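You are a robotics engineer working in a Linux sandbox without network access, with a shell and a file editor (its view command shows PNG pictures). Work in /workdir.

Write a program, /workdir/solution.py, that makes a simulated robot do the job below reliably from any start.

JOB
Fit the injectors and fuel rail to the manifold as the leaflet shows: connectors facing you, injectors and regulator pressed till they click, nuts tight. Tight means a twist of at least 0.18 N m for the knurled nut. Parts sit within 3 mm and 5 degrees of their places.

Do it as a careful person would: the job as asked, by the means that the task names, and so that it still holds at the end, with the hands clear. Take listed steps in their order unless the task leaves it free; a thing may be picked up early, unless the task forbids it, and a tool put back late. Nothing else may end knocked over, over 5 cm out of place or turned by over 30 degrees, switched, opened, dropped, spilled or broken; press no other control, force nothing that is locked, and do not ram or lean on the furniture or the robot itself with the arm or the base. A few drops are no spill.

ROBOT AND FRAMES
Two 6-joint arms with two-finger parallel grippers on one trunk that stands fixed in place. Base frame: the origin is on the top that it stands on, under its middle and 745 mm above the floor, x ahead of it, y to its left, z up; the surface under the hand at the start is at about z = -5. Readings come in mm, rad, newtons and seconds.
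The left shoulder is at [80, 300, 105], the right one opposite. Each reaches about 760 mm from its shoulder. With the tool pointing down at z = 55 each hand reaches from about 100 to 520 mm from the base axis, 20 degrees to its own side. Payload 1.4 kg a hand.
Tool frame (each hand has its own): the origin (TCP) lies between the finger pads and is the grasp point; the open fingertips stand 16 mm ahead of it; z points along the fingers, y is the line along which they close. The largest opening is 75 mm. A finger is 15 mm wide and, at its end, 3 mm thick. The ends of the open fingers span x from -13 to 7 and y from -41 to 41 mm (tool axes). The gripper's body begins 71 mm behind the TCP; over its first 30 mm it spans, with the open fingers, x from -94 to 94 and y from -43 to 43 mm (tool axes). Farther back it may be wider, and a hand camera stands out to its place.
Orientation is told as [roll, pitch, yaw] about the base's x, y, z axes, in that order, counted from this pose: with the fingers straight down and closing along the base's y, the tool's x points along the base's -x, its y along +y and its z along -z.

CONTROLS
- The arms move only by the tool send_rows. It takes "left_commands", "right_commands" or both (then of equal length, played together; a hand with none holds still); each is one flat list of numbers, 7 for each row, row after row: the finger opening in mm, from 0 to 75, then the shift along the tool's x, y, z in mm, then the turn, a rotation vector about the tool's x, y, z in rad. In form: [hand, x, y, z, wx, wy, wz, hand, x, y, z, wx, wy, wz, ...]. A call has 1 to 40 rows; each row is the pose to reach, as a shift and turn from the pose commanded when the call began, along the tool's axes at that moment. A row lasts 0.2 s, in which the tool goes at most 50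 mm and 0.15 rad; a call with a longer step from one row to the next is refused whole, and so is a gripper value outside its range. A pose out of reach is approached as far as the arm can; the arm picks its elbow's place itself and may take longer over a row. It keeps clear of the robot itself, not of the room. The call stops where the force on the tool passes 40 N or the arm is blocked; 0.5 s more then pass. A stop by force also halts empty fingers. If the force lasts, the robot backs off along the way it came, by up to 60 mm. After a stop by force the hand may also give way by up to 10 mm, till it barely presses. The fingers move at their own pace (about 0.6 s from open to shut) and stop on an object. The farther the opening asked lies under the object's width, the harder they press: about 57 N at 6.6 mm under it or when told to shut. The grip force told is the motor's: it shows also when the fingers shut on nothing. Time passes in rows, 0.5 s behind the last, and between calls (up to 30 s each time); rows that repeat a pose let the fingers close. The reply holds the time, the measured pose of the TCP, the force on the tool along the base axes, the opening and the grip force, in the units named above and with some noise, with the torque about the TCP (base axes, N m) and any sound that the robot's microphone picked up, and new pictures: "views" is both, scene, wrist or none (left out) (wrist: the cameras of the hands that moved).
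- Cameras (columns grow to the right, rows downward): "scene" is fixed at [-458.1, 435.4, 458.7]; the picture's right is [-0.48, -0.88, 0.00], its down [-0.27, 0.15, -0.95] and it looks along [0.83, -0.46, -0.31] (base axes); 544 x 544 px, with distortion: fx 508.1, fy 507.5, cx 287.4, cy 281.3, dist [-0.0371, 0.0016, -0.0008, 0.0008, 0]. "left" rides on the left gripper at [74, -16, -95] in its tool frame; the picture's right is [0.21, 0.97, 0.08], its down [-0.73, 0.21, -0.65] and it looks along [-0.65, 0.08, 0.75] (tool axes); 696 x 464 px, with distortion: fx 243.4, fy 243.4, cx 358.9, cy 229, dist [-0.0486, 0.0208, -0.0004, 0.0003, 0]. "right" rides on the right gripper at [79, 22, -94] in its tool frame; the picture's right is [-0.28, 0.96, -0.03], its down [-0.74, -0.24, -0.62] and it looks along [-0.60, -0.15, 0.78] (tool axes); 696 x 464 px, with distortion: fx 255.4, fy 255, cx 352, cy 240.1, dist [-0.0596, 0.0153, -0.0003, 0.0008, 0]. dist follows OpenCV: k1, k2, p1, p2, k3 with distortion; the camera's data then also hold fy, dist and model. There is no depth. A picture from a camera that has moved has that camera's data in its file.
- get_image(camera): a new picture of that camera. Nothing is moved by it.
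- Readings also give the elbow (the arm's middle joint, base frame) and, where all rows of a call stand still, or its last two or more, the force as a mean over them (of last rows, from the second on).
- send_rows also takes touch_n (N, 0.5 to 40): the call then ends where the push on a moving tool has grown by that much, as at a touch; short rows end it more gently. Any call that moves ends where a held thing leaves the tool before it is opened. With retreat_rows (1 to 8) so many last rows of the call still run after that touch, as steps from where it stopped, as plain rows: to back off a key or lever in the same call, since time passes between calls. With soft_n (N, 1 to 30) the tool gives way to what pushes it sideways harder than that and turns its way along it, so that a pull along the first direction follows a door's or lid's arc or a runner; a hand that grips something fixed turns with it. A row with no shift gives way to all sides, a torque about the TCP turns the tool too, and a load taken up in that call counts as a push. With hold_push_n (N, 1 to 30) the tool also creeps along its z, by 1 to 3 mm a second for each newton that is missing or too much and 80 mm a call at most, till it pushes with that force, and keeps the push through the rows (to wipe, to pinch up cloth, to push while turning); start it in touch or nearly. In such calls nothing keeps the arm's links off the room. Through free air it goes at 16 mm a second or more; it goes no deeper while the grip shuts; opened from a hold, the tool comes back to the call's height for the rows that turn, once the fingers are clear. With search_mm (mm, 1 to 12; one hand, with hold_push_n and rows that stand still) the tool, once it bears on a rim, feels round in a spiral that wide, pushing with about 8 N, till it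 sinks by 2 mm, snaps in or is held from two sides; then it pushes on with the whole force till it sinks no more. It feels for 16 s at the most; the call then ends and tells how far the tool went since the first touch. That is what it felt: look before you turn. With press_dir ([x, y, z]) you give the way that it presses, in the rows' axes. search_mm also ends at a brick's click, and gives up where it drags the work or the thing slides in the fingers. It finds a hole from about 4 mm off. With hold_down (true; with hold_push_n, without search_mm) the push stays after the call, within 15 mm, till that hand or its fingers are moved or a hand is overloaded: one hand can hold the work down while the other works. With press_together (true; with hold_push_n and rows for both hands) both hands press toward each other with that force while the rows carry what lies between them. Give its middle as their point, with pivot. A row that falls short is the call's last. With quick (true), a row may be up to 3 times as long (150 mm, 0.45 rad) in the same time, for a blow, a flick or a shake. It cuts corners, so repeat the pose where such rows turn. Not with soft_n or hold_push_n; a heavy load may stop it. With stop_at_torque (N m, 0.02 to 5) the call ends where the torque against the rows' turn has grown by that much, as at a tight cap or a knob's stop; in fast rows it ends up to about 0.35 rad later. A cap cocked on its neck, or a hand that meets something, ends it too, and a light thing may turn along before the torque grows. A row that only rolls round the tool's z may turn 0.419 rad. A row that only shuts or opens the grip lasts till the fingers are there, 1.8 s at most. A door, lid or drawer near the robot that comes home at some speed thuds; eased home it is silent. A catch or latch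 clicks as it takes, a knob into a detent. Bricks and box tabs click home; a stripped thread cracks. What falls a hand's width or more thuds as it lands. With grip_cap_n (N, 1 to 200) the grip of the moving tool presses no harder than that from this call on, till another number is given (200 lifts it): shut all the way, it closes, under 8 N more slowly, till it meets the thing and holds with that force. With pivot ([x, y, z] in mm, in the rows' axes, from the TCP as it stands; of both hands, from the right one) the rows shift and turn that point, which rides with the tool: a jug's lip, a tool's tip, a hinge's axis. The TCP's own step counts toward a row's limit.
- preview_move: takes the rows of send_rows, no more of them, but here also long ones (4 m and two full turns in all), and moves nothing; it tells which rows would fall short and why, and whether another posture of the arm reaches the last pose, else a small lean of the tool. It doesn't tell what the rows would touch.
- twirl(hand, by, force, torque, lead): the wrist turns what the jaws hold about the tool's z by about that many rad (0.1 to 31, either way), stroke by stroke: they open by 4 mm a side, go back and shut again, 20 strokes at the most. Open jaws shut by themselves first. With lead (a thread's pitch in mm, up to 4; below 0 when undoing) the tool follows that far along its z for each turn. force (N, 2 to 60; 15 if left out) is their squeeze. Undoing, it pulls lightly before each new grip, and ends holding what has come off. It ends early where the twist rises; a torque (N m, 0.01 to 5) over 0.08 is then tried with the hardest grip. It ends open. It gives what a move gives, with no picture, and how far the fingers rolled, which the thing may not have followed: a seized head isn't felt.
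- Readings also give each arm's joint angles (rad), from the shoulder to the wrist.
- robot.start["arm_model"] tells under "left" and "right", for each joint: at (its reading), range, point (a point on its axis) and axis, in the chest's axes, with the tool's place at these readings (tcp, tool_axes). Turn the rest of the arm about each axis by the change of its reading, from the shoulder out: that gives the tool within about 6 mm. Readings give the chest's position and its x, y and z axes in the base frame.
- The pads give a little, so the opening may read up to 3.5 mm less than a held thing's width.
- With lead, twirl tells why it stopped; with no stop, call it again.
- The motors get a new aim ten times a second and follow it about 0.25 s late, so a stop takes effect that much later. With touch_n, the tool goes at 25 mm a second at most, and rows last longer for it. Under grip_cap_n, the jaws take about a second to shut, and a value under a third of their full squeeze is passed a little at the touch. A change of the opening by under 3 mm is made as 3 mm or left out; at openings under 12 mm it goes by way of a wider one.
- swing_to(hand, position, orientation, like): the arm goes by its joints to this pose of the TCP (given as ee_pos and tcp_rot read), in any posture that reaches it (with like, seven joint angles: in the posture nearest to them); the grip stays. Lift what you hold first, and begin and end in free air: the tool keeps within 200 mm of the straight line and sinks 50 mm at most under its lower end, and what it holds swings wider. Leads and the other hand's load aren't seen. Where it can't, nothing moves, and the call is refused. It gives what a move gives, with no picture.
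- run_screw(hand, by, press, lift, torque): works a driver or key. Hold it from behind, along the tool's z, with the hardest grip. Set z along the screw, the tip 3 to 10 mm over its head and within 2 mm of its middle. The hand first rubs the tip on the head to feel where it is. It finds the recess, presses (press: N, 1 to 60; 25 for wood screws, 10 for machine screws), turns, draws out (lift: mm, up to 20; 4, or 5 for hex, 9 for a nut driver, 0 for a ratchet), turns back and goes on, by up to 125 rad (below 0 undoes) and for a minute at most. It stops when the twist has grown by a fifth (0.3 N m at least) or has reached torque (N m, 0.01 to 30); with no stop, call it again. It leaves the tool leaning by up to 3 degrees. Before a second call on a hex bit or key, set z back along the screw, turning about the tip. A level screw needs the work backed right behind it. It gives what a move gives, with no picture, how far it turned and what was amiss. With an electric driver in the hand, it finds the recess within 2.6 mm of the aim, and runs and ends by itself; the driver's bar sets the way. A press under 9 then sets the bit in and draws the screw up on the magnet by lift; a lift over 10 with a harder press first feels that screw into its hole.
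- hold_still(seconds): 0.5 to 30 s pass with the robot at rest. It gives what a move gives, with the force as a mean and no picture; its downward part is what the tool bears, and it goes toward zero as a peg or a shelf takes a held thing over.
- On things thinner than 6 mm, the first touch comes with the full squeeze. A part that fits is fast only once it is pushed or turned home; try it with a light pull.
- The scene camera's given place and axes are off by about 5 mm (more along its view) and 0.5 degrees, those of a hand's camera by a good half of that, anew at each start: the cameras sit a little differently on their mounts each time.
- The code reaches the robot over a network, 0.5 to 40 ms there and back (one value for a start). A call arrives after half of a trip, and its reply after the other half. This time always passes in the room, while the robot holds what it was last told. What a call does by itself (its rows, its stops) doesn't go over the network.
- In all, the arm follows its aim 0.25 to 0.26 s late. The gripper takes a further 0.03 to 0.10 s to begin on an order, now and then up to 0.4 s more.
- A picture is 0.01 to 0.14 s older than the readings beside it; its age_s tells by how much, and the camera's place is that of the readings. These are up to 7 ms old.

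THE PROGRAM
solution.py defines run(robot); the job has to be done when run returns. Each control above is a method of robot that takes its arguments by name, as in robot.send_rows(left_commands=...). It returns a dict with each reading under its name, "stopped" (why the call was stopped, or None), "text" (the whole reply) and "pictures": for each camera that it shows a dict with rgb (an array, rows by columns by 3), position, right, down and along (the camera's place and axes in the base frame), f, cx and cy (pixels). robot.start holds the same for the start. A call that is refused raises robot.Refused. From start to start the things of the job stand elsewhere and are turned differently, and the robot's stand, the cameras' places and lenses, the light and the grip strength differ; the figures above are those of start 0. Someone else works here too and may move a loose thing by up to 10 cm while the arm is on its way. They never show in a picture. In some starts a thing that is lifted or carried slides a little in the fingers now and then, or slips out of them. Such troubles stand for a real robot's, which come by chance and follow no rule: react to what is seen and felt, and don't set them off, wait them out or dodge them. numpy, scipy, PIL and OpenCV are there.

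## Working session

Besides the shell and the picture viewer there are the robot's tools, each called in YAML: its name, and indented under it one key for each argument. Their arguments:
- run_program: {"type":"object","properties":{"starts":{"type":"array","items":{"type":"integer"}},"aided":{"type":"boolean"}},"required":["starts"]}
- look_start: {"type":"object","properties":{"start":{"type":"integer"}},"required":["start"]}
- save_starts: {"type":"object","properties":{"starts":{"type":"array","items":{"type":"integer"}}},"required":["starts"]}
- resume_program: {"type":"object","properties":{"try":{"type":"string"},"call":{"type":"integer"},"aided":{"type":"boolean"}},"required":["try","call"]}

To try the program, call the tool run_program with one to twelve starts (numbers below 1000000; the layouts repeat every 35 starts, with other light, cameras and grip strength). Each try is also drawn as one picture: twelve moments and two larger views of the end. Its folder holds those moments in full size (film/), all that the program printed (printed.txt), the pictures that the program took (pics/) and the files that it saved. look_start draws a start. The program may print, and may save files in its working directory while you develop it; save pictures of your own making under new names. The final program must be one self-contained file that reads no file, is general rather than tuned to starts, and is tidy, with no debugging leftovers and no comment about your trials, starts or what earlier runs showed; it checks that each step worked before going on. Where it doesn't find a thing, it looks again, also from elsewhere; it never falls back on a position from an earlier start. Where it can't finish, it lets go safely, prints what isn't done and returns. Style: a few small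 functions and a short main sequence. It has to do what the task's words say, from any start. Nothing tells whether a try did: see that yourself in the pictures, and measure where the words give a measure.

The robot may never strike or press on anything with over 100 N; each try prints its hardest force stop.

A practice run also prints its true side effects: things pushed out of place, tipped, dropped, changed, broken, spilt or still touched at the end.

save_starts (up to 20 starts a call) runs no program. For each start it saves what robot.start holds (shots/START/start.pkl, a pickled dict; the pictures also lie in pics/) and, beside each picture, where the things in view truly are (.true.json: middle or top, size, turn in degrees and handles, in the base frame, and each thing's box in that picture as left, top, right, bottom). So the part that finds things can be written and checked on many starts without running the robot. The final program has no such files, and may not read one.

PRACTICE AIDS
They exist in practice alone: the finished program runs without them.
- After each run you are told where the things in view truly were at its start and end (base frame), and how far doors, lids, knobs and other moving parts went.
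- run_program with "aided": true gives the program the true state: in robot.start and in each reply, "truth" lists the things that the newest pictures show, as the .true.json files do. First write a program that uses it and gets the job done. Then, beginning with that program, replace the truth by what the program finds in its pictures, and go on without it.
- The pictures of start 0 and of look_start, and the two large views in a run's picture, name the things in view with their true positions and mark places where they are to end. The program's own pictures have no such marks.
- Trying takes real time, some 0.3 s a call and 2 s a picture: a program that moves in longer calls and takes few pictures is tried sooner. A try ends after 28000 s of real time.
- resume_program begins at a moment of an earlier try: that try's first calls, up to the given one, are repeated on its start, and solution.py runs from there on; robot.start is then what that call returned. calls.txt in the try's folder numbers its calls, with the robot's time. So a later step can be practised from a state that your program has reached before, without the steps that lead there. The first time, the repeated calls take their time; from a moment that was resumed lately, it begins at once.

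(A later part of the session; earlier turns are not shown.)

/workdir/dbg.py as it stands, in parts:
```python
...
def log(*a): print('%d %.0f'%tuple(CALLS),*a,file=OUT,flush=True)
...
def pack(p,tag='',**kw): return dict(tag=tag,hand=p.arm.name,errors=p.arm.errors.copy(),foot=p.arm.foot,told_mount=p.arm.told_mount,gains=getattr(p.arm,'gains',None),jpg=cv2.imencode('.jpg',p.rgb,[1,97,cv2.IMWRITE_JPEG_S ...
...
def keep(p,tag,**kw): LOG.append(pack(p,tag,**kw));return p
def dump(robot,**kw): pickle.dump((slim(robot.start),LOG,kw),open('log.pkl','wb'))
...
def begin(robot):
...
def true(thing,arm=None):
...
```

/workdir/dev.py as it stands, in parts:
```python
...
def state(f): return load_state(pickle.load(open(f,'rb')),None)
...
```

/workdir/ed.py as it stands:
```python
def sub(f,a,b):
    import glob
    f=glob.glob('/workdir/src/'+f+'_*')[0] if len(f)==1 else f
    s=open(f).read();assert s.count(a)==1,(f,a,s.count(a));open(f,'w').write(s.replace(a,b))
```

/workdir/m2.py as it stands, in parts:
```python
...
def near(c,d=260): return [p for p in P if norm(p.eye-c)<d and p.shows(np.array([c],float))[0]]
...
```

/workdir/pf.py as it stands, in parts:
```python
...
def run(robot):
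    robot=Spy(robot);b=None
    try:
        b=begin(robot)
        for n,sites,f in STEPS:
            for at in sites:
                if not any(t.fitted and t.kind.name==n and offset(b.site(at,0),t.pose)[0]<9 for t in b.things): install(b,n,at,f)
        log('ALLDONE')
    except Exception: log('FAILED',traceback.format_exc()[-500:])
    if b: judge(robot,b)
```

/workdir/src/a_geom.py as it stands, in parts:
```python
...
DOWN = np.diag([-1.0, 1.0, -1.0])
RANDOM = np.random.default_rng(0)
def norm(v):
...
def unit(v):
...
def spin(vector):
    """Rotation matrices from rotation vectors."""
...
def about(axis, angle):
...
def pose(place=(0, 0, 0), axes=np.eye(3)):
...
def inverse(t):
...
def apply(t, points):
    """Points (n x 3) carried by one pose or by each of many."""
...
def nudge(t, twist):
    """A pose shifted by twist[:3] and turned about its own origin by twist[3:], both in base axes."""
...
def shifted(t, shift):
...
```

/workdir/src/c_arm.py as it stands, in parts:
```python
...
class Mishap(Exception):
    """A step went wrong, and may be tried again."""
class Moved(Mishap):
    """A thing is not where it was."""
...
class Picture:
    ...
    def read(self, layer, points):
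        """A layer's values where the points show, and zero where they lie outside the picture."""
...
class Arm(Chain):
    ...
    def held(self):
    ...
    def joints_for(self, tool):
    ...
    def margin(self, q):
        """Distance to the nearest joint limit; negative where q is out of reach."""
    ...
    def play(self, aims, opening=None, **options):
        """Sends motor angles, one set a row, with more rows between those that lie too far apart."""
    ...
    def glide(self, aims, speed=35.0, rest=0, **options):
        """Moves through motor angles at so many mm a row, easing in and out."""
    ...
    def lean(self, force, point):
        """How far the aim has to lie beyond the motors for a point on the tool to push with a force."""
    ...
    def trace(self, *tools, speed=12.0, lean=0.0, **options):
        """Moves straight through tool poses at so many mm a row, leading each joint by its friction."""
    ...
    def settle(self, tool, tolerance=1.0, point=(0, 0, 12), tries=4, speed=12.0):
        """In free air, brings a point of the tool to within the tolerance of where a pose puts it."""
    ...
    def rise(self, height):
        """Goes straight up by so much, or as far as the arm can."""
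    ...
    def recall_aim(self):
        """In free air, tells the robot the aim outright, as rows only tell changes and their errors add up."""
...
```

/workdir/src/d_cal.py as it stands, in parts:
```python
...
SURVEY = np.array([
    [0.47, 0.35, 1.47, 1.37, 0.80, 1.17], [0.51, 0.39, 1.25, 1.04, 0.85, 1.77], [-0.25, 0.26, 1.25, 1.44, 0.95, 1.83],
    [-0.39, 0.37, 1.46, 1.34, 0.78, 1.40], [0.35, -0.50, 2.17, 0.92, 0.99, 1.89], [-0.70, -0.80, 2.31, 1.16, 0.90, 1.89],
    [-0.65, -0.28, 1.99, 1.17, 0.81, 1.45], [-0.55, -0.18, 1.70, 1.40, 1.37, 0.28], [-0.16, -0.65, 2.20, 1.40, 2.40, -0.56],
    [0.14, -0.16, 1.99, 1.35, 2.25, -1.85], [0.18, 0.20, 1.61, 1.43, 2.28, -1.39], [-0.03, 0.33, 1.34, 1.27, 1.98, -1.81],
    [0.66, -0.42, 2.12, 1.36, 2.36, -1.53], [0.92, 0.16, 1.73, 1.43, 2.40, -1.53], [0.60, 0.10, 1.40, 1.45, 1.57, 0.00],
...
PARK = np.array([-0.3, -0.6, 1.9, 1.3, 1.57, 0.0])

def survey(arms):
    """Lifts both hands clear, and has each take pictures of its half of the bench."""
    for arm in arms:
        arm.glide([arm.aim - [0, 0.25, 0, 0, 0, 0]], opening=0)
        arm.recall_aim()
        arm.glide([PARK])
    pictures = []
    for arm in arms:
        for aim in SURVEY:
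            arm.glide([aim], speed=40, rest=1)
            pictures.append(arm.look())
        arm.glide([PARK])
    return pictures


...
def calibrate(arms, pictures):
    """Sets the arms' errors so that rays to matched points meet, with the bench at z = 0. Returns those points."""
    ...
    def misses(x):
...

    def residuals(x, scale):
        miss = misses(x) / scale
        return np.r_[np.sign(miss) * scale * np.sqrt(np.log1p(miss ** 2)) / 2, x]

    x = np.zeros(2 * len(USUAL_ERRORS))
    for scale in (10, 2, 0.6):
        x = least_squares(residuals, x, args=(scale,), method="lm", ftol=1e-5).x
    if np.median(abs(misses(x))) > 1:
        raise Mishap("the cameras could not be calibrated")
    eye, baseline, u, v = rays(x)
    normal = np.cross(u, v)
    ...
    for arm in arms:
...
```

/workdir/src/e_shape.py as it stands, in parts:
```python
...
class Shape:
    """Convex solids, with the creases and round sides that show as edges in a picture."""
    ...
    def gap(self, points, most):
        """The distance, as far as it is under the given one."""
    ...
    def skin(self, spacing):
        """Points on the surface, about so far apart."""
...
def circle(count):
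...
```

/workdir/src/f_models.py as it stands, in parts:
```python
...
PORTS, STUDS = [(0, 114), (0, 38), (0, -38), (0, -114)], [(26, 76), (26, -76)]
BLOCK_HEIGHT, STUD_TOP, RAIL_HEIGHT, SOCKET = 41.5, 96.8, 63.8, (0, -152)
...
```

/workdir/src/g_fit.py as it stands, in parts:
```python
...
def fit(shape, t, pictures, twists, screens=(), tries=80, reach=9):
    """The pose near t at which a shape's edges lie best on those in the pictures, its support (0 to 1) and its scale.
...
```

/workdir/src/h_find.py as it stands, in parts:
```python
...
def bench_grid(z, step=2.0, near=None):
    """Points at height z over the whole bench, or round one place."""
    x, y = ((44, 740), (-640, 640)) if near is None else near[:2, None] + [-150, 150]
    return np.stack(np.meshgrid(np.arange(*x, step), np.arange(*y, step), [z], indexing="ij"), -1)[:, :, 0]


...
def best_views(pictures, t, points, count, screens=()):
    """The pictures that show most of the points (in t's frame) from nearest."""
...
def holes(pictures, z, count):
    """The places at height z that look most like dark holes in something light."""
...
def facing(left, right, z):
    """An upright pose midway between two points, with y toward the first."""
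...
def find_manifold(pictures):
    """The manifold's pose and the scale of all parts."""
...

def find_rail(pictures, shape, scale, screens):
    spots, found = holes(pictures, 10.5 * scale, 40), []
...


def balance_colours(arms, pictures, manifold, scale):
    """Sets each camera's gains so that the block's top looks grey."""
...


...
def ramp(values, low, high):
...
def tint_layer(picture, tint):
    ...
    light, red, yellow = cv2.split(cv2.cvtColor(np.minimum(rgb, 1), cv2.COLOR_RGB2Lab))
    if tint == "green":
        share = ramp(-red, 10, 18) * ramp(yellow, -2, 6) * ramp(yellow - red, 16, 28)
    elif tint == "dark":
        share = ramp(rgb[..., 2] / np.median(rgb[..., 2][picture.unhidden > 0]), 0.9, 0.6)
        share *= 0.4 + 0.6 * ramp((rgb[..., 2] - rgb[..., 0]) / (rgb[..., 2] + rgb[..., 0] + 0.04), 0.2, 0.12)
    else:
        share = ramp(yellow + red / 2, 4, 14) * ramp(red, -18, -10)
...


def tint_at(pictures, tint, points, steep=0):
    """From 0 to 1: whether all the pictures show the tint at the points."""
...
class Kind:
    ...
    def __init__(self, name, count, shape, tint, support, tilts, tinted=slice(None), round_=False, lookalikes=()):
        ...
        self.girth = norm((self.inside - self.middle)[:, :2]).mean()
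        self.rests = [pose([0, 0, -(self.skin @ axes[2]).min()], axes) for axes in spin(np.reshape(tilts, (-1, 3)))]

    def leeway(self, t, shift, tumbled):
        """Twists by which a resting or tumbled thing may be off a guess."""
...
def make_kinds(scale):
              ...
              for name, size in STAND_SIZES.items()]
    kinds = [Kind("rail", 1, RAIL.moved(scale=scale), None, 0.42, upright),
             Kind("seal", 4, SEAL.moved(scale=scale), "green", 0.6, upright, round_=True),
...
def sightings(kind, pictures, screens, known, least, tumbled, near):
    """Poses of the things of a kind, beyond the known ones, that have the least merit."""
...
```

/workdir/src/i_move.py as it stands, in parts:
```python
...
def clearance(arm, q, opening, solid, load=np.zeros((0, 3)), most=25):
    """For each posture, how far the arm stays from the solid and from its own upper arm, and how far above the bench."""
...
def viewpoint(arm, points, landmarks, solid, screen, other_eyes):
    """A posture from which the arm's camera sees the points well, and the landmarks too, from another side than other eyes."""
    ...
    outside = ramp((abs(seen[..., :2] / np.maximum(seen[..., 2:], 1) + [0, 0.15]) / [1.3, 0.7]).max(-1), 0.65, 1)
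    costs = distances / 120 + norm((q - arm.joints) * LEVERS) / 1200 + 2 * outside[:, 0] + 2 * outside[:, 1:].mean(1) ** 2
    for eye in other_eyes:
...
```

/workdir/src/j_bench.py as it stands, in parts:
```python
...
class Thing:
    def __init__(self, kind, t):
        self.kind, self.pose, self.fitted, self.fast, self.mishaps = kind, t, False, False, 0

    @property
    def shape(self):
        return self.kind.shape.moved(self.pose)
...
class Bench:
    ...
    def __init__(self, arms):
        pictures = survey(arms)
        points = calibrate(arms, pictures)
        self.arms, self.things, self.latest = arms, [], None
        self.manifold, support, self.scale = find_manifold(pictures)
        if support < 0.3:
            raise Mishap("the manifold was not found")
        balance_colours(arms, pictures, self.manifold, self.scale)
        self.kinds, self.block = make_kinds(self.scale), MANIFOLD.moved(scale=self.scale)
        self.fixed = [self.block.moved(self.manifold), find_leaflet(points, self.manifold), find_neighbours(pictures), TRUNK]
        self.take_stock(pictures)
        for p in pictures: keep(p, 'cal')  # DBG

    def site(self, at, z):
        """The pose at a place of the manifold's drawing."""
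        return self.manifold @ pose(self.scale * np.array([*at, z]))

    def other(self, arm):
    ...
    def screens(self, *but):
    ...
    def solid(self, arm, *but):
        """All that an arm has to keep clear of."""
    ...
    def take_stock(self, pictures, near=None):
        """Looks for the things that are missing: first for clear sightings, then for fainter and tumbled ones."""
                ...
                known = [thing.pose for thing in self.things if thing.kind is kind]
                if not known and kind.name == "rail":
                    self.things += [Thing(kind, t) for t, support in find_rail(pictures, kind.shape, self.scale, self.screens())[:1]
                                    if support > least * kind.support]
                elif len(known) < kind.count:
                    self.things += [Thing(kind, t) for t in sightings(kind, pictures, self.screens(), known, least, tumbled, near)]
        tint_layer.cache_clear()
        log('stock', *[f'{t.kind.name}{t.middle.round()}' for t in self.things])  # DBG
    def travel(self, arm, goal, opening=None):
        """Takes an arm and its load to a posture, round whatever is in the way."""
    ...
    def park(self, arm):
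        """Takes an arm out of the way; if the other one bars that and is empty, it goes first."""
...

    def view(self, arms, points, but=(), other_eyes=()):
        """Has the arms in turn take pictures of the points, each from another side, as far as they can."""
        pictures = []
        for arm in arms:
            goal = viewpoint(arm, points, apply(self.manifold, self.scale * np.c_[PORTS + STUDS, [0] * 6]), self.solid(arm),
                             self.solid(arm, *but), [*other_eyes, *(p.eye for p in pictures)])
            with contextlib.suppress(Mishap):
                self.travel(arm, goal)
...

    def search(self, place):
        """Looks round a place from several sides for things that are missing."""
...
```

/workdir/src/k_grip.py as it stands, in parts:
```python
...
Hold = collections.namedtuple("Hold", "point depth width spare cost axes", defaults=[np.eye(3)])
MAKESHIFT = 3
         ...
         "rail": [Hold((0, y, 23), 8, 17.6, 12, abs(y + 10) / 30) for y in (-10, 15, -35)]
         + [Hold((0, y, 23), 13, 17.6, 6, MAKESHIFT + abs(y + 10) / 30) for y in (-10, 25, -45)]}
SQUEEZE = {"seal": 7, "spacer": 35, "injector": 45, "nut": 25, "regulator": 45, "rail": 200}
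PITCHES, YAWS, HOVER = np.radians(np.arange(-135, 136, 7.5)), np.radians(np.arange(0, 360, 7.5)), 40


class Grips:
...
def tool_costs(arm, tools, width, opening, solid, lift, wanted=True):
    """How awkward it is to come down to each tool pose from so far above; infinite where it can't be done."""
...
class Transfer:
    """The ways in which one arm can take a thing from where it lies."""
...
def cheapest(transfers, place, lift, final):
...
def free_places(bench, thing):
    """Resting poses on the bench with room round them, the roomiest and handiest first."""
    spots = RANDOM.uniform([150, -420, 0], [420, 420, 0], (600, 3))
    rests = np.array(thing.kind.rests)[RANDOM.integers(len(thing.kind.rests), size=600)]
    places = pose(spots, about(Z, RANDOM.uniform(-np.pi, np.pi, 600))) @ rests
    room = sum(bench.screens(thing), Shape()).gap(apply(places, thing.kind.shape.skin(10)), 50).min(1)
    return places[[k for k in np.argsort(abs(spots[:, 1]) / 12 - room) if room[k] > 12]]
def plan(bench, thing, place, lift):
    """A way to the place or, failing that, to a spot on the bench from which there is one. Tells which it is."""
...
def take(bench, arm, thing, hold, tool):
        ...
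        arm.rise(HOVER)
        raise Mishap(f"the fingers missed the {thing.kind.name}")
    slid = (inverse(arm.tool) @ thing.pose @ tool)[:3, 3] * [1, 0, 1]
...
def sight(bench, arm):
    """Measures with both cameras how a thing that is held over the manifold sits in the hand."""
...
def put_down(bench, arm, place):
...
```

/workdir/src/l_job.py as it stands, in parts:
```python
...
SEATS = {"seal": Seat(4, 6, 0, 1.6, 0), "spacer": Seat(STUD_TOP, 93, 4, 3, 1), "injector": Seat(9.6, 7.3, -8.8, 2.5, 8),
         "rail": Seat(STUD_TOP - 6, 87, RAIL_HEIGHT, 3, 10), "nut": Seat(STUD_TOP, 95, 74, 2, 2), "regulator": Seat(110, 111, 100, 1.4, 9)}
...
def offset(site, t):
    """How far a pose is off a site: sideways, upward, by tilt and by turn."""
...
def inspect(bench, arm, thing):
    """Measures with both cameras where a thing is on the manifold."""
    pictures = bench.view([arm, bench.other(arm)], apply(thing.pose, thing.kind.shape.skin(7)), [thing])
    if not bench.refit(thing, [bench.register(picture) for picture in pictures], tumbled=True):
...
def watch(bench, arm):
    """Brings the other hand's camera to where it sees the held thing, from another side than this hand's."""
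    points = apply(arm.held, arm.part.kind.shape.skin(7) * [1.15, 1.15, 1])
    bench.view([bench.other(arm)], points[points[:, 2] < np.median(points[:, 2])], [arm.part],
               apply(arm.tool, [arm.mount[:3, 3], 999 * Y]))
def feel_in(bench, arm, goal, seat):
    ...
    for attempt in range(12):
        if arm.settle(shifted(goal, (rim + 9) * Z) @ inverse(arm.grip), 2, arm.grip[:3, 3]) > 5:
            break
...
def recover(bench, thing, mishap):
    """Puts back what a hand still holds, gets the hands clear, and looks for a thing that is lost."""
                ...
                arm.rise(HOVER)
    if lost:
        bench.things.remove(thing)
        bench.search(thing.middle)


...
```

```bash
cd /workdir && cat > e.py <<'E'
from ed import sub
sub('d','''def survey(arms):
    """Lifts both hands clear, and has each take pictures of its half of the bench."""
    for arm in arms:
        arm.glide([arm.aim - [0, 0.25, 0, 0, 0, 0]], opening=0)
        arm.recall_aim()
        arm.glide([PARK])
    pictures = []
    for arm in arms:
        for aim in SURVEY:
''','''def lift_clear(arm):
    arm.glide([arm.aim - [0, 0.25, 0, 0, 0, 0]], opening=0)
    arm.recall_aim()
    arm.glide([PARK])


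def survey(arms, variety):
    """Has each hand take pictures of its half of the bench."""
    pictures = []
    for arm in arms:
        for aim in SURVEY - variety * RANDOM.uniform([-1, 0, 0, 0, 0, -2], [1, 1, 0, 1, 0, 2], SURVEY.shape):
''')
sub('d','''    if np.median(abs(misses(x))) > 1:
        raise Mishap("the cameras could not be calibrated")
''','')
sub('j','''        pictures = survey(arms)
        points = calibrate(arms, pictures)
        self.arms, self.things, self.latest = arms, [], None
        self.manifold, support, self.scale = find_manifold(pictures)
        if support < 0.3:
            raise Mishap("the manifold was not found")
''','''        self.arms, self.things, self.latest = arms, [], None
        for arm in arms:
            lift_clear(arm)
        for variety in 0, 0.08, 0.12:
            pictures = survey(arms, variety)
            points = calibrate(arms, pictures)
            self.manifold, support, self.scale = find_manifold(pictures)
            log('manifold', support, self.scale)  # DBG
            if support > 0.36 - variety:
                break
        else:
            raise Mishap("the manifold was not found")
''')
sub('j','''        for p in pictures: keep(p, 'cal')  # DBG
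''','''        for p in pictures: keep(p, 'cal')  # DBG
        if len(self.things) < sum(kind.count for kind in self.kinds.values()):
            self.search()
''')
sub('j','''                if not known and kind.name == "rail":
                    self.things += [Thing(kind, t) for t, support in find_rail(pictures, kind.shape, self.scale, self.screens())[:1]
                                    if support > least * kind.support]
                elif len(known) < kind.count:
                    self.things += [Thing(kind, t) for t in sightings(kind, pictures, self.screens(), known, least, tumbled, near)]
''','''                if not known and kind.name == "rail":
                    t, support = (find_toppled_rail if tumbled else find_rail)(kind, pictures, self.scale, self.screens())
                    self.things += [Thing(kind, t)] if support > least * kind.support else []
                elif len(known) < kind.count:
                    self.things += [Thing(kind, t) for t in sightings(kind, pictures, self.screens(), known, least, tumbled, near)]
''')
sub('j','''        self.kind, self.pose, self.fitted, self.fast, self.mishaps = kind, t, False, False, 0
''','''        self.kind, self.pose, self.fitted, self.fast, self.mishaps = kind, t, False, False, 0
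        if kind.name in ("seal", "spacer") and t[2, 2] < 0:
            self.pose = t @ pose(kind.skin.max(0) * Z, DOWN)
''')
sub('j','''    def view(self, arms, points, but=(), other_eyes=()):
        """Has the arms in turn take pictures of the points, each from another side, as far as they can."""
        pictures = []
        for arm in arms:
            goal = viewpoint(arm, points, apply(self.manifold, self.scale * np.c_[PORTS + STUDS, [0] * 6]), self.solid(arm),
                             self.solid(arm, *but), [*other_eyes, *(p.eye for p in pictures)])
''','''    def view(self, arms, points, thing=None, other_eyes=()):
        """Has the arms in turn take pictures of the points, each from another side; of a thing's, with the manifold in view."""
        pictures, landmarks = [], apply(self.manifold, self.scale * np.c_[PORTS + STUDS, [0] * 6]) if thing else points
        for arm in arms:
            goal = viewpoint(arm, points, landmarks, self.solid(arm), self.solid(arm, thing), [*other_eyes, *(p.eye for p in pictures)])
''')
s=open('src/j_bench.py').read()
s=s[:s.index('    def search(')]+'''    def search(self, near=None):
        """Looks from several sides for things that are missing: round a place, or all over the bench."""
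        pictures = []
        for y, x in itertools.product((420, 140, -140, -420), (180, 380, 560)) if near is None else [near[1::-1]]:
            arm = self.arms[int(y < 0)]
            self.park(self.other(arm))
            pictures += self.view([arm] * (3 if near is None else 6), [x, y, 10] + 120 * circle(12))
        pickle.dump((near, [pack(p) for p in pictures]), open('s/%04d_search.pkl' % CALLS[0], 'wb'))  # DBG
        if pictures:
            self.take_stock(pictures, near)

    def loose(self, name):
        """The things of a kind that are not fitted yet; if none is known, the whole bench is searched."""
        for _ in range(3):
            things = [thing for thing in self.things if thing.kind.name == name and not thing.fitted]
            if things:
                return things
            self.search()
        raise Mishap(f"no {name} was found")

    def find_again(self, thing):
        count = len(self.things)
        self.things.remove(thing)
        self.search(thing.middle)
        if len(self.things) < count:
            self.search()
'''
open('src/j_bench.py','w').write(s)
sub('l','thing.kind.shape.skin(7)), [thing])','thing.kind.shape.skin(7)), thing)')
sub('l','''np.median(points[:, 2])], [arm.part],''','''np.median(points[:, 2])], arm.part,''')
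sub('l','''    if lost:
        bench.things.remove(thing)
        bench.search(thing.middle)
''','''    if lost or thing.mishaps % 3 == 0:
        bench.find_again(thing)
''')
sub('l','2, arm.grip[:3, 3]) > 5:','2, arm.grip[:3, 3], 7) > 5:')
sub('i','2 * outside[:, 0] + 2 * outside[:, 1:].mean(1) ** 2','2 * outside[:, 0] + 2 * outside[:, 1:].mean(1) ** (1 if landmarks is points else 2)')
s=open('src/h_find.py').read()
a,b=s.index('def find_rail('),s.index('def balance_colours')
s=s[:a]+s[b:]+'''

def find_rail(kind, pictures, scale, screens):
    """The pose of the standing rail, by the holes in its lugs, and its support."""
    spots, found = holes(pictures, 10.5 * scale, 40), [(None, 0)]
    for left, right in itertools.permutations(spots, 2):
        if abs(norm(left - right) - 152 * scale) < 4:
            t = facing(left, right, 0) @ pose([-26 * scale, 0, 0])
            views = best_views(pictures, t, np.c_[PORTS, [30] * 4], 6, screens)
            found.append(fit(kind.shape, t, views, leeway(t, [2, 2, 2], [0.01, 0.04, 0.015]), screens, tries=24)[:2])
    return max(found, key=lambda one: one[1])


def find_toppled_rail(kind, pictures, scale, screens):
    """The pose of the rail, lying in any way, by the longest straight streak on the bench, and its support."""
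    grid, patch, streaks, found = bench_grid(14), bench_grid(0, near=np.zeros(3)) / scale, [], []
    plain = np.float32(tint_at(pictures, "plain", grid, 2) * (sum(screens, Shape()).gap(grid, 6) > 5))
    for way in circle(360)[:180]:
        across, along = abs(patch @ np.cross(Z, way)), abs(patch @ way)
        match = cv2.filter2D(plain, -1, 1.6 * (along < 156) * (across < 9) - 0.6 * (along < 175) * (across < 20))
        streaks.append((match.max(), grid.reshape(-1, 3)[match.argmax()], way))
    _, spot, way = max(streaks, key=lambda streak: streak[0])
    for end, rest in itertools.product((way, -way), kind.rests):
        t = facing(spot + end, spot - end, 0) @ shifted(rest, apply(rest, [[0, -12 * scale, 22]])[0] * [-1, -1, 0])
        views = best_views(pictures, t, np.c_[PORTS, [23] * 4], 6, screens)
        for shift in 4, 1.5:
            twists = leeway(t, shift, [0.012, 0.03 * shift, 0.012], apply(t, [kind.middle])[0], t[:3, :3])
            t, support, _ = fit(kind.shape, t, views, twists, screens, 120, 6 + 2 * shift)
        found.append((t, support))
    return max(found, key=lambda one: one[1])
'''
open('src/h_find.py','w').write(s)
sub('h','[-150, 150]','[-190, 191]')
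sub('h','''    if tint == "green":
        share = ramp(-red, 10, 18) * ramp(yellow, -2, 6) * ramp(yellow - red, 16, 28)
''','''    blue = (rgb[..., 2] - rgb[..., 0]) / (rgb[..., 2] + rgb[..., 0] + 0.04)
    if tint == "green":
        share = ramp(-red, 10, 18) * ramp(yellow, -2, 6) * ramp(yellow - red, 16, 28)
    elif tint == "plain":
        share = ramp(blue, 0.15, 0.08)
''')
sub('h','''0.9, 0.6)
        share *= 0.4 + 0.6 * ramp((rgb[..., 2] - rgb[..., 0]) / (rgb[..., 2] + rgb[..., 0] + 0.04), 0.2, 0.12)
''','''0.9, 0.6) * (0.4 + 0.6 * ramp(blue, 0.2, 0.12))
''')
sub('h','None, 0.42, upright),','None, 0.42, [upright, [0, -np.pi / 2, 0], [-0.2, 2.48, 0], [-3.09, 0, 0]]),')
sub('h','''        self.rests = [pose([0, 0, -(self.skin @ axes[2]).min()], axes) for axes in spin(np.reshape(tilts, (-1, 3)))]
''','''        self.rests = self.resting(tilts)

    def resting(self, tilts):
        """Poses in which the thing, turned by each rotation vector, touches the bench."""
        return [pose([0, 0, -(self.skin @ axes[2]).min()], axes) for axes in spin(np.reshape(tilts, (-1, 3)))]
''')
sub('k','''for y in (-10, 25, -45)]}
''','''for y in (-10, 25, -45)]
         + [Hold((0, -10, 23.4), 12, 17.8, 10, MAKESHIFT, about(Y, side * np.pi / 2) @ about(Z, np.pi / 2)) for side in (-1, 1)]}
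# Tilts at which a toppled thing may be put down on its way back to standing; from the slight ones it rocks upright.
HALFWAY = {"nut": [np.pi / 2], "spacer": [np.pi / 2], "rail": [-0.3, 0.6, -np.pi / 2]}
''')
sub('k','''    rests = np.array(thing.kind.rests)[RANDOM.integers(len(thing.kind.rests), size=600)]
    places = pose(spots, about(Z, RANDOM.uniform(-np.pi, np.pi, 600))) @ rests
''','''    rests = thing.kind.rests
    if thing.kind.name in HALFWAY:
        rests = thing.kind.resting(np.outer([0] + HALFWAY[thing.kind.name] * int(thing.pose[2, 2] < 0.5), Y))
    places = pose(spots, about(Z, RANDOM.uniform(-np.pi, np.pi, 600))) @ RANDOM.choice(rests, 600)
''')
sub('k','''        raise Mishap(f"the fingers missed the {thing.kind.name}")''','''        raise Moved(f"the fingers missed the {thing.kind.name}")''')
E
PYTHONPATH=. python3 e.py; cat > a20.py <<'E'
from dev import *
b=state('runs/033_start6/s/0072_state.pkl');b.things=[t for t in b.things if t.kind.name not in('seal','injector')]
rng=np.random.default_rng(1)
for n,at,tilt in eval(sys.argv[1]):
  th=b.loose(n)[0];s=SEATS[n];keep_=th.pose
  for yaw in (0,1.5,3,4.5) if n!='rail' else (0,.4,3):
    th.pose=pose(keep_[:3,3]*[1,1,0],about(Z,yaw))@th.kind.resting(tilt)[0];t=time.time();out=[]
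    import dev;dev.log=lambda *a:out.append('%s %s h%d %s'%(a[3],a[4],a[7],a[8]))
    try:
        for _ in range(4):
            direct,arm,hold,tool,goal=plan(b,th,b.site(at,s.end),(s.rim-s.end)*b.scale+18)
            if direct: break
            th.pose=goal;out.append('-> tilt %.0f lean %.0f'%(np.degrees(np.arccos(goal[2,2].clip(-1,1))),np.degrees(np.arccos(-(goal@tool)[2,2]))))
            if n=='rail' and goal[2,2]>.8: break
    except Mishap as e: out.append(str(e))
    print(n,tilt,yaw,*out,'%.0fs'%(time.time()-t),flush=True)
  th.pose=keep_
E
(timeout 560 python3 a20.py "[('nut',STUDS[0],[0,3.1416,0]),('nut',STUDS[0],[0,1.57,0]),('spacer',STUDS[0],[0,1.57,0])]" > v/o1.txt 2>&1 & timeout 560 python3 a20.py "[('rail',(0,0),[0,-1.57,0]),('rail',(0,0),[-.2,2.48,0])]" > v/o2.txt 2>&1; wait); cat v/o1.txt v/o2.txt
```

```text
nut [0, 3.1416, 0] 0 no hand can take the nut 2s
nut [0, 3.1416, 0] 1.5 no hand can take the nut 1s
nut [0, 3.1416, 0] 3 no hand can take the nut 1s
nut [0, 3.1416, 0] 4.5 no hand can take the nut 1s
nut [0, 1.57, 0] 0 relay 10.08 h0 pitch -105 -> tilt 90 lean 15 direct 4.39 h0 pitch 38 5s
nut [0, 1.57, 0] 1.5 direct 8.77 h0 pitch 53 5s
nut [0, 1.57, 0] 3 relay 3.29 h0 pitch 60 -> tilt 90 lean 30 direct 4.47 h0 pitch 38 5s
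nut [0, 1.57, 0] 4.5 direct 5.58 h0 pitch 45 5s
spacer [0, 1.57, 0] 0 relay 1.16 h0 pitch -98 -> tilt 90 lean 8 direct 1.02 h0 pitch -53 5s
spacer [0, 1.57, 0] 1.5 relay 3.56 h1 pitch 68 -> tilt 90 lean 23 direct 1.73 h0 pitch 68 2s
spacer [0, 1.57, 0] 3 direct 2.13 h0 pitch 68 0s
spacer [0, 1.57, 0] 4.5 direct 1.02 h0 pitch -53 0s
/workdir/a20.py:13: RuntimeWarning: invalid value encountered in arccos
  th.pose=goal;out.append('-> tilt %.0f lean %.0f'%(np.degrees(np.arccos(goal[2,2].clip(-1,1))),np.degrees(np.arccos(-(goal@tool)[2,2]))))
rail [0, -1.57, 0] 0 relay 3.00 h7 pitch 45 -> tilt 90 lean nan relay 3.00 h7 pitch -57 -> tilt 90 lean 0 relay 3.00 h7 pitch 45 -> tilt 90 lean 0 relay 3.00 h7 pitch 45 -> tilt 90 lean 0 25s
rail [0, -1.57, 0] 0.4 relay 3.12 h7 pitch 45 -> tilt 90 lean 0 relay 3.00 h7 pitch 45 -> tilt 90 lean 0 relay 3.00 h7 pitch 45 -> tilt 90 lean 0 relay 3.00 h7 pitch 45 -> tilt 90 lean 0 18s
rail [0, -1.57, 0] 3 relay 3.00 h7 pitch -57 -> tilt 90 lean nan relay 3.00 h7 pitch -57 -> tilt 90 lean 0 relay 3.00 h7 pitch 45 -> tilt 90 lean 0 relay 3.00 h7 pitch -57 -> tilt 90 lean 0 19s
rail [-0.2, 2.48, 0] 0 no hand can take the rail 0s
rail [-0.2, 2.48, 0] 0.4 no hand can take the rail 0s
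rail [-0.2, 2.48, 0] 3 no hand can take the rail 0s
```

```bash
cd /workdir && cat > e.py <<'E'
from ed import sub
sub('k','np.radians(np.arange(-135, 136, 7.5))','np.radians(np.arange(-180, 180, 7.5))')
E
PYTHONPATH=. python3 e.py; cat > a21.py <<'E'
from dev import *
b=state('runs/033_start6/s/0072_state.pkl');b.things=[t for t in b.things if t.kind.name not in('seal','injector')]
for n,tilt,rests in [('nut',[0,3.1416,0],[1.57]),('rail',[0,-1.57,0],[-.3,-.4]),('rail',[-.2,2.48,0],[.6,.9,-1.57,2.48])]:
  for th in b.loose(n):
    k=th.pose;th.pose=pose(k[:3,3]*[1,1,0])@th.kind.resting(tilt)[0];T=[Transfer(b,a,th,th.pose,True) for a in b.arms]
    print(n,th.middle,[sorted(set((int(h),int(np.degrees(PITCHES[p]).round())) for h,p,y in np.argwhere(np.isfinite(t.taking)))) if n=='nut' else np.isfinite(t.taking).sum((1,2)) for t in T],np.isfinite(T[0].grips.costs).sum((1,2)))
    for r in rests:
        HALFWAY[n]=[r];L=[p for p in free_places(b,th) if p[2,2]<.999][:100];C=np.array([cheapest(T,p,HOVER,False)[0] for p in L]);print('  ',r,len(L),np.isfinite(C).sum(),C.min())
    th.pose=k
E
time python3 a21.py
```

```text
nut [ 546.32 -303.14    5.77] [[], [(0, -180), (0, -172), (0, -165), (0, -158), (0, -150), (0, -142), (0, 135), (0, 142), (0, 150), (0, 158), (0, 165), (0, 172), (1, -180), (1, -172), (1, -165), (1, -158), (1, -150), (1, -142), (1, 150), (1, 158), (1, 165), (1, 172)]] [2304 2304]
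   1.57 100 21 20.087672834537084
nut [137.96  24.99   5.77] [[(0, -180), (0, -172), (0, -165), (0, -158), (0, -150), (0, -142), (0, 135), (0, 142), (0, 150), (0, 158), (0, 165), (0, 172), (1, -180), (1, -172), (1, -165), (1, -158), (1, -150), (1, -142), (1, 150), (1, 158), (1, 165), (1, 172)], [(0, -180), (0, -172), (0, -165), (0, -158), (0, -150), (0, -142), (0, 135), (0, 142), (0, 150), (0, 158), (0, 165), (0, 172), (1, -180), (1, -172), (1, -165), (1, -158), (1, -150), (1, -142), (1, 150), (1, 158), (1, 165), (1, 172)]] [2304 2304]
   1.57 100 33 19.079024650532457
rail [ 213.6  -189.91   14.15] [array([0, 0, 0, 0, 0, 0, 5, 5]), array([ 0,  0,  0,  0,  0,  0, 11, 11])] [48 45 23 48 42 30 43 43]
   -0.3 33 0 inf
   -0.4 41 0 inf
rail [ 248.47 -188.99   20.57] [array([0, 0, 0, 0, 0, 0, 0, 0]), array([0, 0, 0, 0, 0, 0, 0, 0])] [48 45 23 48 42 30 43 43]
   0.6 38 0 inf
   0.9 49 0 inf
   -1.57 36 0 inf
   2.48 28 0 inf
real	0m35.052s
user	0m34.429s
sys	0m0.117s
```

```bash
cd /workdir && cat > e.py <<'E'
from ed import sub
sub('k',' @ about(Z, np.pi / 2)) for side',') for side')
sub('k','wanted = wanted & (abs(tools[..., 2, 1]) < 0.45)','wanted = wanted & ((abs(tools[..., 2, 1]) < ASKEW) | (self.kind.name == "rail"))')
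sub('k','''PITCHES, YAWS, HOVER = np.radians(np.arange(-180, 180, 7.5)), np.radians(np.arange(0, 360, 7.5)), 40
''','''PITCHES, YAWS = np.radians(np.arange(-180, 180, 7.5)), np.radians(np.arange(0, 360, 7.5))
HOVER, ASKEW = 40, 0.45
''')
sub('k','''def take(bench''','''def drawn_back(tool):
    """The pose near a grip from which the open hand can go straight up, with no finger under the thing."""
    return tool @ pose(-18 * Z * (abs(tool[2, 1]) > ASKEW + 0.05))


def take(bench''')
sub('k','''    arm.settle(shifted(thing.pose @ tool, 32 * Z), 2, tries=2)
    arm.settle(shifted(thing.pose @ tool, 14 * Z), 1.5)
''','''    near = drawn_back(thing.pose @ tool)
    arm.settle(shifted(near, 32 * Z), 2, tries=2)
    arm.settle(shifted(near, 14 * Z), 1.5)
    arm.settle(near, 1.2, tries=3, speed=5)
    if not np.allclose(near, thing.pose @ tool):
    ''')
sub('k','''    arm.grip = arm.first_grip = shifted(inverse(tool), slid)
''','''    arm.grip = arm.first_grip = shifted(inverse(tool), slid)
    arm.bias = arm.bias + arm.lean(WEIGHTS.get(thing.kind.name, 0) * Z, thing.middle)
''')
sub('k','''SQUEEZE = {''','''WEIGHTS = {"rail": 2.5, "regulator": 0.7}
SQUEEZE = {''')
sub('k','''    arm.bias = np.zeros(6)
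    arm.rise(60)''','''    arm.bias = np.zeros(6)
    arm.trace(drawn_back(arm.tool), speed=5)
    arm.rise(60)''')
sub('k','''[:60] if least''','''[:150] if least''')
sub('k','''(min(cheapest(on, place, lift, True)[0], 20) if on else 0), tried + 1''','''(min(cheapest(on, place, lift, True)[0], 100 - 80 * spot[2, 2]) if on else 0), tried + 1''')
sub('k','''(6 if least < 20 else 20)''','''(6 if least < 20 else 20 if least < 60 else 40)''')
sub('k','''    thing.pose = place


def bring''','''    thing.pose = place
    if thing.kind.name == "rail" and place[2, 2] < 0.99:
        raise Moved("the rail was left to rock")


def bring''')
E
PYTHONPATH=. python3 e.py; sed -i "s/\[('nut',\[0,3.1416,0\],\[1.57\]),/[/" a21.py; python3 a21.py
```

```text
rail [ 213.6  -189.91   14.15] [array([0, 0, 0, 0, 0, 0, 5, 5]), array([ 0,  0,  0,  0,  0,  0, 11, 11])] [48 45 23 48 42 30 43 43]
   -0.3 43 0 inf
   -0.4 45 0 inf
rail [ 248.47 -188.99   20.57] [array([6, 3, 0, 6, 1, 0, 3, 3]), array([9, 4, 0, 9, 5, 0, 0, 0])] [48 45 23 48 42 30 43 43]
   0.6 46 11 10.762190083707582
   0.9 50 14 9.947287497151526
   -1.57 39 0 inf
   2.48 35 19 10.616906612986995
```

```bash
cd /workdir && cat > e.py <<'E'
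from ed import sub
sub('k','(place[2, 2] < 0.9))','(place[2, 2] < 0.99))')
E
PYTHONPATH=. python3 e.py; (timeout 560 python3 a20.py "[('nut',STUDS[0],[0,3.1416,0]),('regulator',SOCKET,[0,.88,0])]" > v/o1.txt 2>&1 & timeout 560 python3 a20.py "[('rail',(0,0),[0,-1.57,0]),('rail',(0,0),[-.2,2.48,0])]" > v/o2.txt 2>&1; wait); cat v/o1.txt v/o2.txt; grep -n -A14 'near = drawn_back' src/k_grip.py | cut -c1-120 | head -8
```

```text
nut [0, 3.1416, 0] 0 relay 20.09 h0 pitch -142 -> tilt 90 lean 56 direct 4.39 h0 pitch 38 15s
nut [0, 3.1416, 0] 1.5 relay 20.09 h0 pitch -142 -> tilt 90 lean 56 direct 4.39 h0 pitch 38 11s
nut [0, 3.1416, 0] 3 relay 20.09 h0 pitch -142 -> tilt 90 lean 56 direct 4.39 h0 pitch 38 11s
nut [0, 3.1416, 0] 4.5 relay 20.09 h0 pitch -142 -> tilt 90 lean 56 direct 4.39 h0 pitch 38 10s
regulator [0, 0.88, 0] 0 direct 1.39 h1 pitch -30 4s
regulator [0, 0.88, 0] 1.5 direct 0.97 h0 pitch 22 1s
regulator [0, 0.88, 0] 3 direct 1.02 h0 pitch 53 0s
regulator [0, 0.88, 0] 4.5 direct 1.11 h0 pitch 53 1s
rail [0, -1.57, 0] 0 relay 8.15 h7 pitch -75 -> tilt 17 lean 75 11s
rail [0, -1.57, 0] 0.4 relay 7.20 h7 pitch -53 -> tilt 17 lean 73 2s
rail [0, -1.57, 0] 3 relay 7.02 h7 pitch -53 -> tilt 17 lean 73 8s
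rail [-0.2, 2.48, 0] 0 relay 10.76 h6 pitch 7 -> tilt 34 lean 63 6s
rail [-0.2, 2.48, 0] 0.4 relay 10.17 h6 pitch 22 -> tilt 34 lean 59 5s
rail [-0.2, 2.48, 0] 3 relay 10.76 h6 pitch -83 -> tilt 34 lean 63 5s
145:    near = drawn_back(thing.pose @ tool)
146-    arm.settle(shifted(near, 32 * Z), 2, tries=2)
147-    arm.settle(shifted(near, 14 * Z), 1.5)
148-    arm.settle(near, 1.2, tries=3, speed=5)
149-    if not np.allclose(near, thing.pose @ tool):
150-        arm.settle(thing.pose @ tool, 1.2, tries=3, speed=5)
151-    arm.set_jaws(0, SQUEEZE[thing.kind.name])
152-    log('  grip', thing.kind.name, 'width', arm.width, 'of %.1f' % grips.widths[hold], arm.reply[arm.name + '_finger
```

```bash
cd /workdir && mkdir -p st_old && mv st/*.pkl st_old/ && for s in 5 6 8; do cp runs/033_start$s/s/0072_state.pkl st/$s.pkl; done && cat > pd.py <<'E'
def drop_test(b):
    R=np.random.default_rng(int(b.scale*1e4))
    for n,at,flip in [('rail',(0,0),0),('nut',STUDS[0],1),('rail',(0,0),-.7),('spacer',STUDS[0],0),('nut',STUDS[1],1),('rail',(0,0),0),('seal',PORTS[1],1),('spacer',STUDS[1],0),('nut',STUDS[0],0),('regulator',SOCKET,0),('nut',STUDS[0],1)]:
        s=SEATS[n];site=b.site(at,s.end);lift=(s.rim-s.end)*b.scale+18;dropped=False;log('TEST',n,flip)
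        for _ in range(8):
            th=b.loose(n)[-1]
            try:
                if not dropped:
                    d,arm,hold,tool,goal=plan(b,th,site,lift);take(b,arm,th,hold,tool);arm.rise(R.uniform(5,50))
                    if flip:
                        for k in range(40):
                            w=flip*arm.held[:3,1] if n=='rail' else 1.2*unit(R.normal(size=3)*[1,1,0])
                            q=arm.joints_for(nudge(arm.tool,[0,0,10,*w]))
                            if arm.margin(q)>.03 and min(clearance(arm,q[None],arm.width,b.solid(arm)))>15: b.travel(arm,q);break
                    arm.play([arm.aim+(R.normal(size=6)*[.02,0,0,0,.1,.1] if n!='rail' else 0)*(arm.margin(arm.joints)>-1)],arm.width+25);dropped=True;arm.play([arm.aim]*2);log('DROP',n,arm.held[:3,3]);arm.play([arm.aim],0)
                else:
                    arm,goal=bring(b,th,site,lift);watch(b,arm);sight(b,arm);log('ARRIVED',n,offset(site,arm.held),true(th,arm))
                    old=th.pose;th.pose=goal;T=Transfer(b,arm,th,goal);G=T.grips
                    for p in free_places(b,th):
                        t=p@inverse(arm.grip)
                        if abs(t[2,1])<.4 and tool_costs(arm,t[None],arm.width,arm.width+13,T.solid,HOVER)[0]<1: th.pose=p;put_down(b,arm,p);break
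                    break
            except Mishap as m: recover(b,th,m)
E
python3 - <<'E'
s=open('pf.py').read()
s=s.replace("        b=begin(robot)\n","        b=begin(robot)\n        if CALLS[0]<20 and 'drop_test' in globals(): return drop_test(b)\n")
open('pf.py','w').write(s)
E
cat pd.py pf.py > pg.py; python3 build.py pg.py
```

```text
1959 lines
```

run_program:
  starts: [5,6,8,1,2,10,12,13]
  aided: true

```text
start 5: the simulator could not run this start; take another

start 6: the simulator could not run this start; take another

start 8: the simulator could not run this start; take another

start 1: the simulator could not run this start; take another

start 2: the simulator could not run this start; take another

start 10: the simulator could not run this start; take another

start 12: the program ran to its end; ended at 3028 s after 1949 calls; force stops 0; side effects: none; picture: runs/034_start12/film.png
truly, at the start (base frame, mm): injector seal middle [71.0, 100.0, -4.0], turned -17.0 degrees; injector seal middle [261.0, 211.0, -4.0], turned 63.0 degrees; injector seal middle [184.0, -175.0, -4.0], turned -75.0 degrees; injector seal middle [404.0, -335.0, -4.0], turned -108.0 degrees; fuel rail middle [272.0, -127.0, 15.0], turned -83.0 degrees; rail spacer middle [439.0, -327.0, 24.0], turned 90.0 degrees; rail spacer middle [231.0, -481.0, 24.0], turned 5.0 degrees; orange injector middle [291.0, 100.0, 0.0], turned -43.0 degrees; orange injector middle [461.0, 276.0, 0.0], turned -34.0 degrees; orange injector middle [292.0, -91.0, 0.0], turned 2.0 degrees; orange injector middle [353.0, -182.0, 8.0], turned -176.0 degrees; knurled nut middle [604.0, 99.0, -2.0], turned 177.0 degrees; pressure regulator middle [504.0, -340.0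, 10.0], turned 121.0 degrees; injector stand middle [420.0, 153.0, 11.0], turned -50.0 degrees; regulator stand middle [280.0, -418.0, 21.0], turned -73.0 degrees; leaflet middle [644.0, -136.0, 113.0], turned -90.0 degrees
truly, at the end (base frame, mm): injector seal middle [394.0, -157.0, 39.0], turned 65.0 degrees; injector seal middle [404.0, -234.0, 38.0], turned -120.0 degrees; injector seal middle [377.0, -4.0, 39.0], turned 36.0 degrees; injector seal middle [386.0, -80.0, 39.0], turned -45.0 degrees; fuel rail middle [404.0, -121.0, 122.0], turned -84.0 degrees; rail spacer middle [407.0, -40.0, 71.0], turned 120.0 degrees; rail spacer middle [424.0, -193.0, 71.0], turned -25.0 degrees; orange injector middle [396.0, -235.0, 68.0], turned -84.0 degrees; orange injector middle [387.0, -158.0, 68.0], turned -83.0 degrees; orange injector middle [370.0, -5.0, 68.0], turned -84.0 degrees; orange injector middle [379.0, -81.0, 68.0], turned -84.0 degrees; knurled nut middle [408.0, -39.0, 117.0], turned -5.0 degrees; knurled nut middle [425.0, -193.0, 117.0], turned -63.0 degrees; pressure regulator middle [407.0, -274.0, 164.0], turned -85.0 degrees; regulator stand middle [280.0, -418.0, 21.0], turned -73.0 degrees; injector stand middle [420.0, 153.0, 11.0], turned -50.0 degrees

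start 13: the program ran to its end; ended at 2616 s after 1624 calls; force stops 0; side effects: none; picture: runs/034_start13/film.png
truly, at the start (base frame, mm): injector seal middle [324.0, 308.0, 5.0], turned 28.0 degrees; injector seal middle [136.0, -44.0, 5.0], turned 81.0 degrees; injector seal middle [456.0, -406.0, 5.0], turned -29.0 degrees; injector seal middle [280.0, 364.0, 5.0], turned -162.0 degrees; fuel rail middle [254.0, -126.0, 25.0], turned -89.0 degrees; rail spacer middle [186.0, -394.0, 35.0], turned 23.0 degrees; rail spacer middle [358.0, -335.0, 35.0], turned 32.0 degrees; orange injector middle [335.0, 89.0, 12.0], turned 38.0 degrees; orange injector middle [218.0, 224.0, 10.0], turned -7.0 degrees; orange injector middle [289.0, 173.0, 10.0], turned 154.0 degrees; orange injector middle [499.0, 193.0, 10.0], turned 180.0 degrees; knurled nut middle [448.0, 102.0, 8.0], turned -79.0 degrees; knurled nut middle [306.0, -237.0, 8.0], turned 62.0 degrees; pressure regulator middle [325.0, -474.0, 20.0], turned 166.0 degrees; injector stand middle [391.0, 169.0, 15.0], turned -89.0 degrees; regulator stand middle [282.0, -365.0, 11.0], turned -127.0 degrees
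truly, at the end (base frame, mm): injector seal middle [373.0, -162.0, 50.0], turned -105.0 degrees; injector seal middle [371.0, 2.0, 50.0], turned -163.0 degrees; injector seal middle [372.0, -80.0, 50.0], turned -108.0 degrees; injector seal middle [374.0, -244.0, 50.0], turned 146.0 degrees; fuel rail middle [386.0, -125.0, 139.0], turned -89.0 degrees; rail spacer middle [402.0, -202.0, 85.0], turned 33.0 degrees; rail spacer middle [399.0, -39.0, 85.0], turned 42.0 degrees; orange injector middle [363.0, 2.0, 82.0], turned -89.0 degrees; orange injector middle [366.0, -244.0, 82.0], turned -89.0 degrees; orange injector middle [364.0, -81.0, 82.0], turned -89.0 degrees; orange injector middle [365.0, -162.0, 82.0], turned -90.0 degrees; knurled nut middle [399.0, -39.0, 134.0], turned -166.0 degrees; knurled nut middle [402.0, -203.0, 134.0], turned -108.0 degrees; pressure regulator middle [373.0, -286.0, 183.0], turned -80.0 degrees; regulator stand middle [282.0, -365.0, 11.0], turned -127.0 degrees; injector stand middle [391.0, 169.0, 15.0], turned -89.0 degrees
```

```bash
cd /workdir; ls runs | grep 034; ls runs/034_start5 | head; for s in 12 13; do echo "== $s"; N=14 W=200 ./lg 034_start$s 'MISHAP|!! |Error|Mishap|ALLDONE|manifold'; tail -n 40 runs/034_start$s/out.txt | grep state | tail -1; done
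```

```text
034_start1
034_start10
034_start12
034_start13
034_start2
034_start5
034_start6
034_start8
out.txt
pics
printed.txt
s
solution.py
== 12
72 92 manifold 0.4354005883737712 1.0164360411407027
76 128 MISHAP the seal is gone [set_in bring take] [([250 263 -4] tilt 0 yaw 55 [-9 1])]
216 366 !! send_rows stopped in row 5 (right hand): the held thing left the tool
216 366 MISHAP the right arm stopped: stopped in row 5 (right hand): the held thing left the tool
506 825 !! send_rows None heard: snap
644 1000 !! send_rows None heard: snap
783 1147 MISHAP the injector doesnt go in [set_in feel_in] [([370 -4 68] tilt 0 yaw -84 [23 113])]
864 1280 !! send_rows None heard: snap
938 1398 !! send_rows None heard: snap
1906 2946 !! send_rows None heard: snap
1916 2963 ALLDONE
1916 2963 == state done regulator cpu 411 real 3839
== 13
72 93 manifold 0.49409903656255816 1.0785684301130218
473 770 !! send_rows None heard: snap
540 876 !! send_rows None heard: snap
608 1004 !! send_rows None heard: snap
675 1118 !! send_rows None heard: snap
1581 2536 !! send_rows None heard: snap
1591 2552 ALLDONE
1591 2552 == state done regulator cpu 368 real 3466
```

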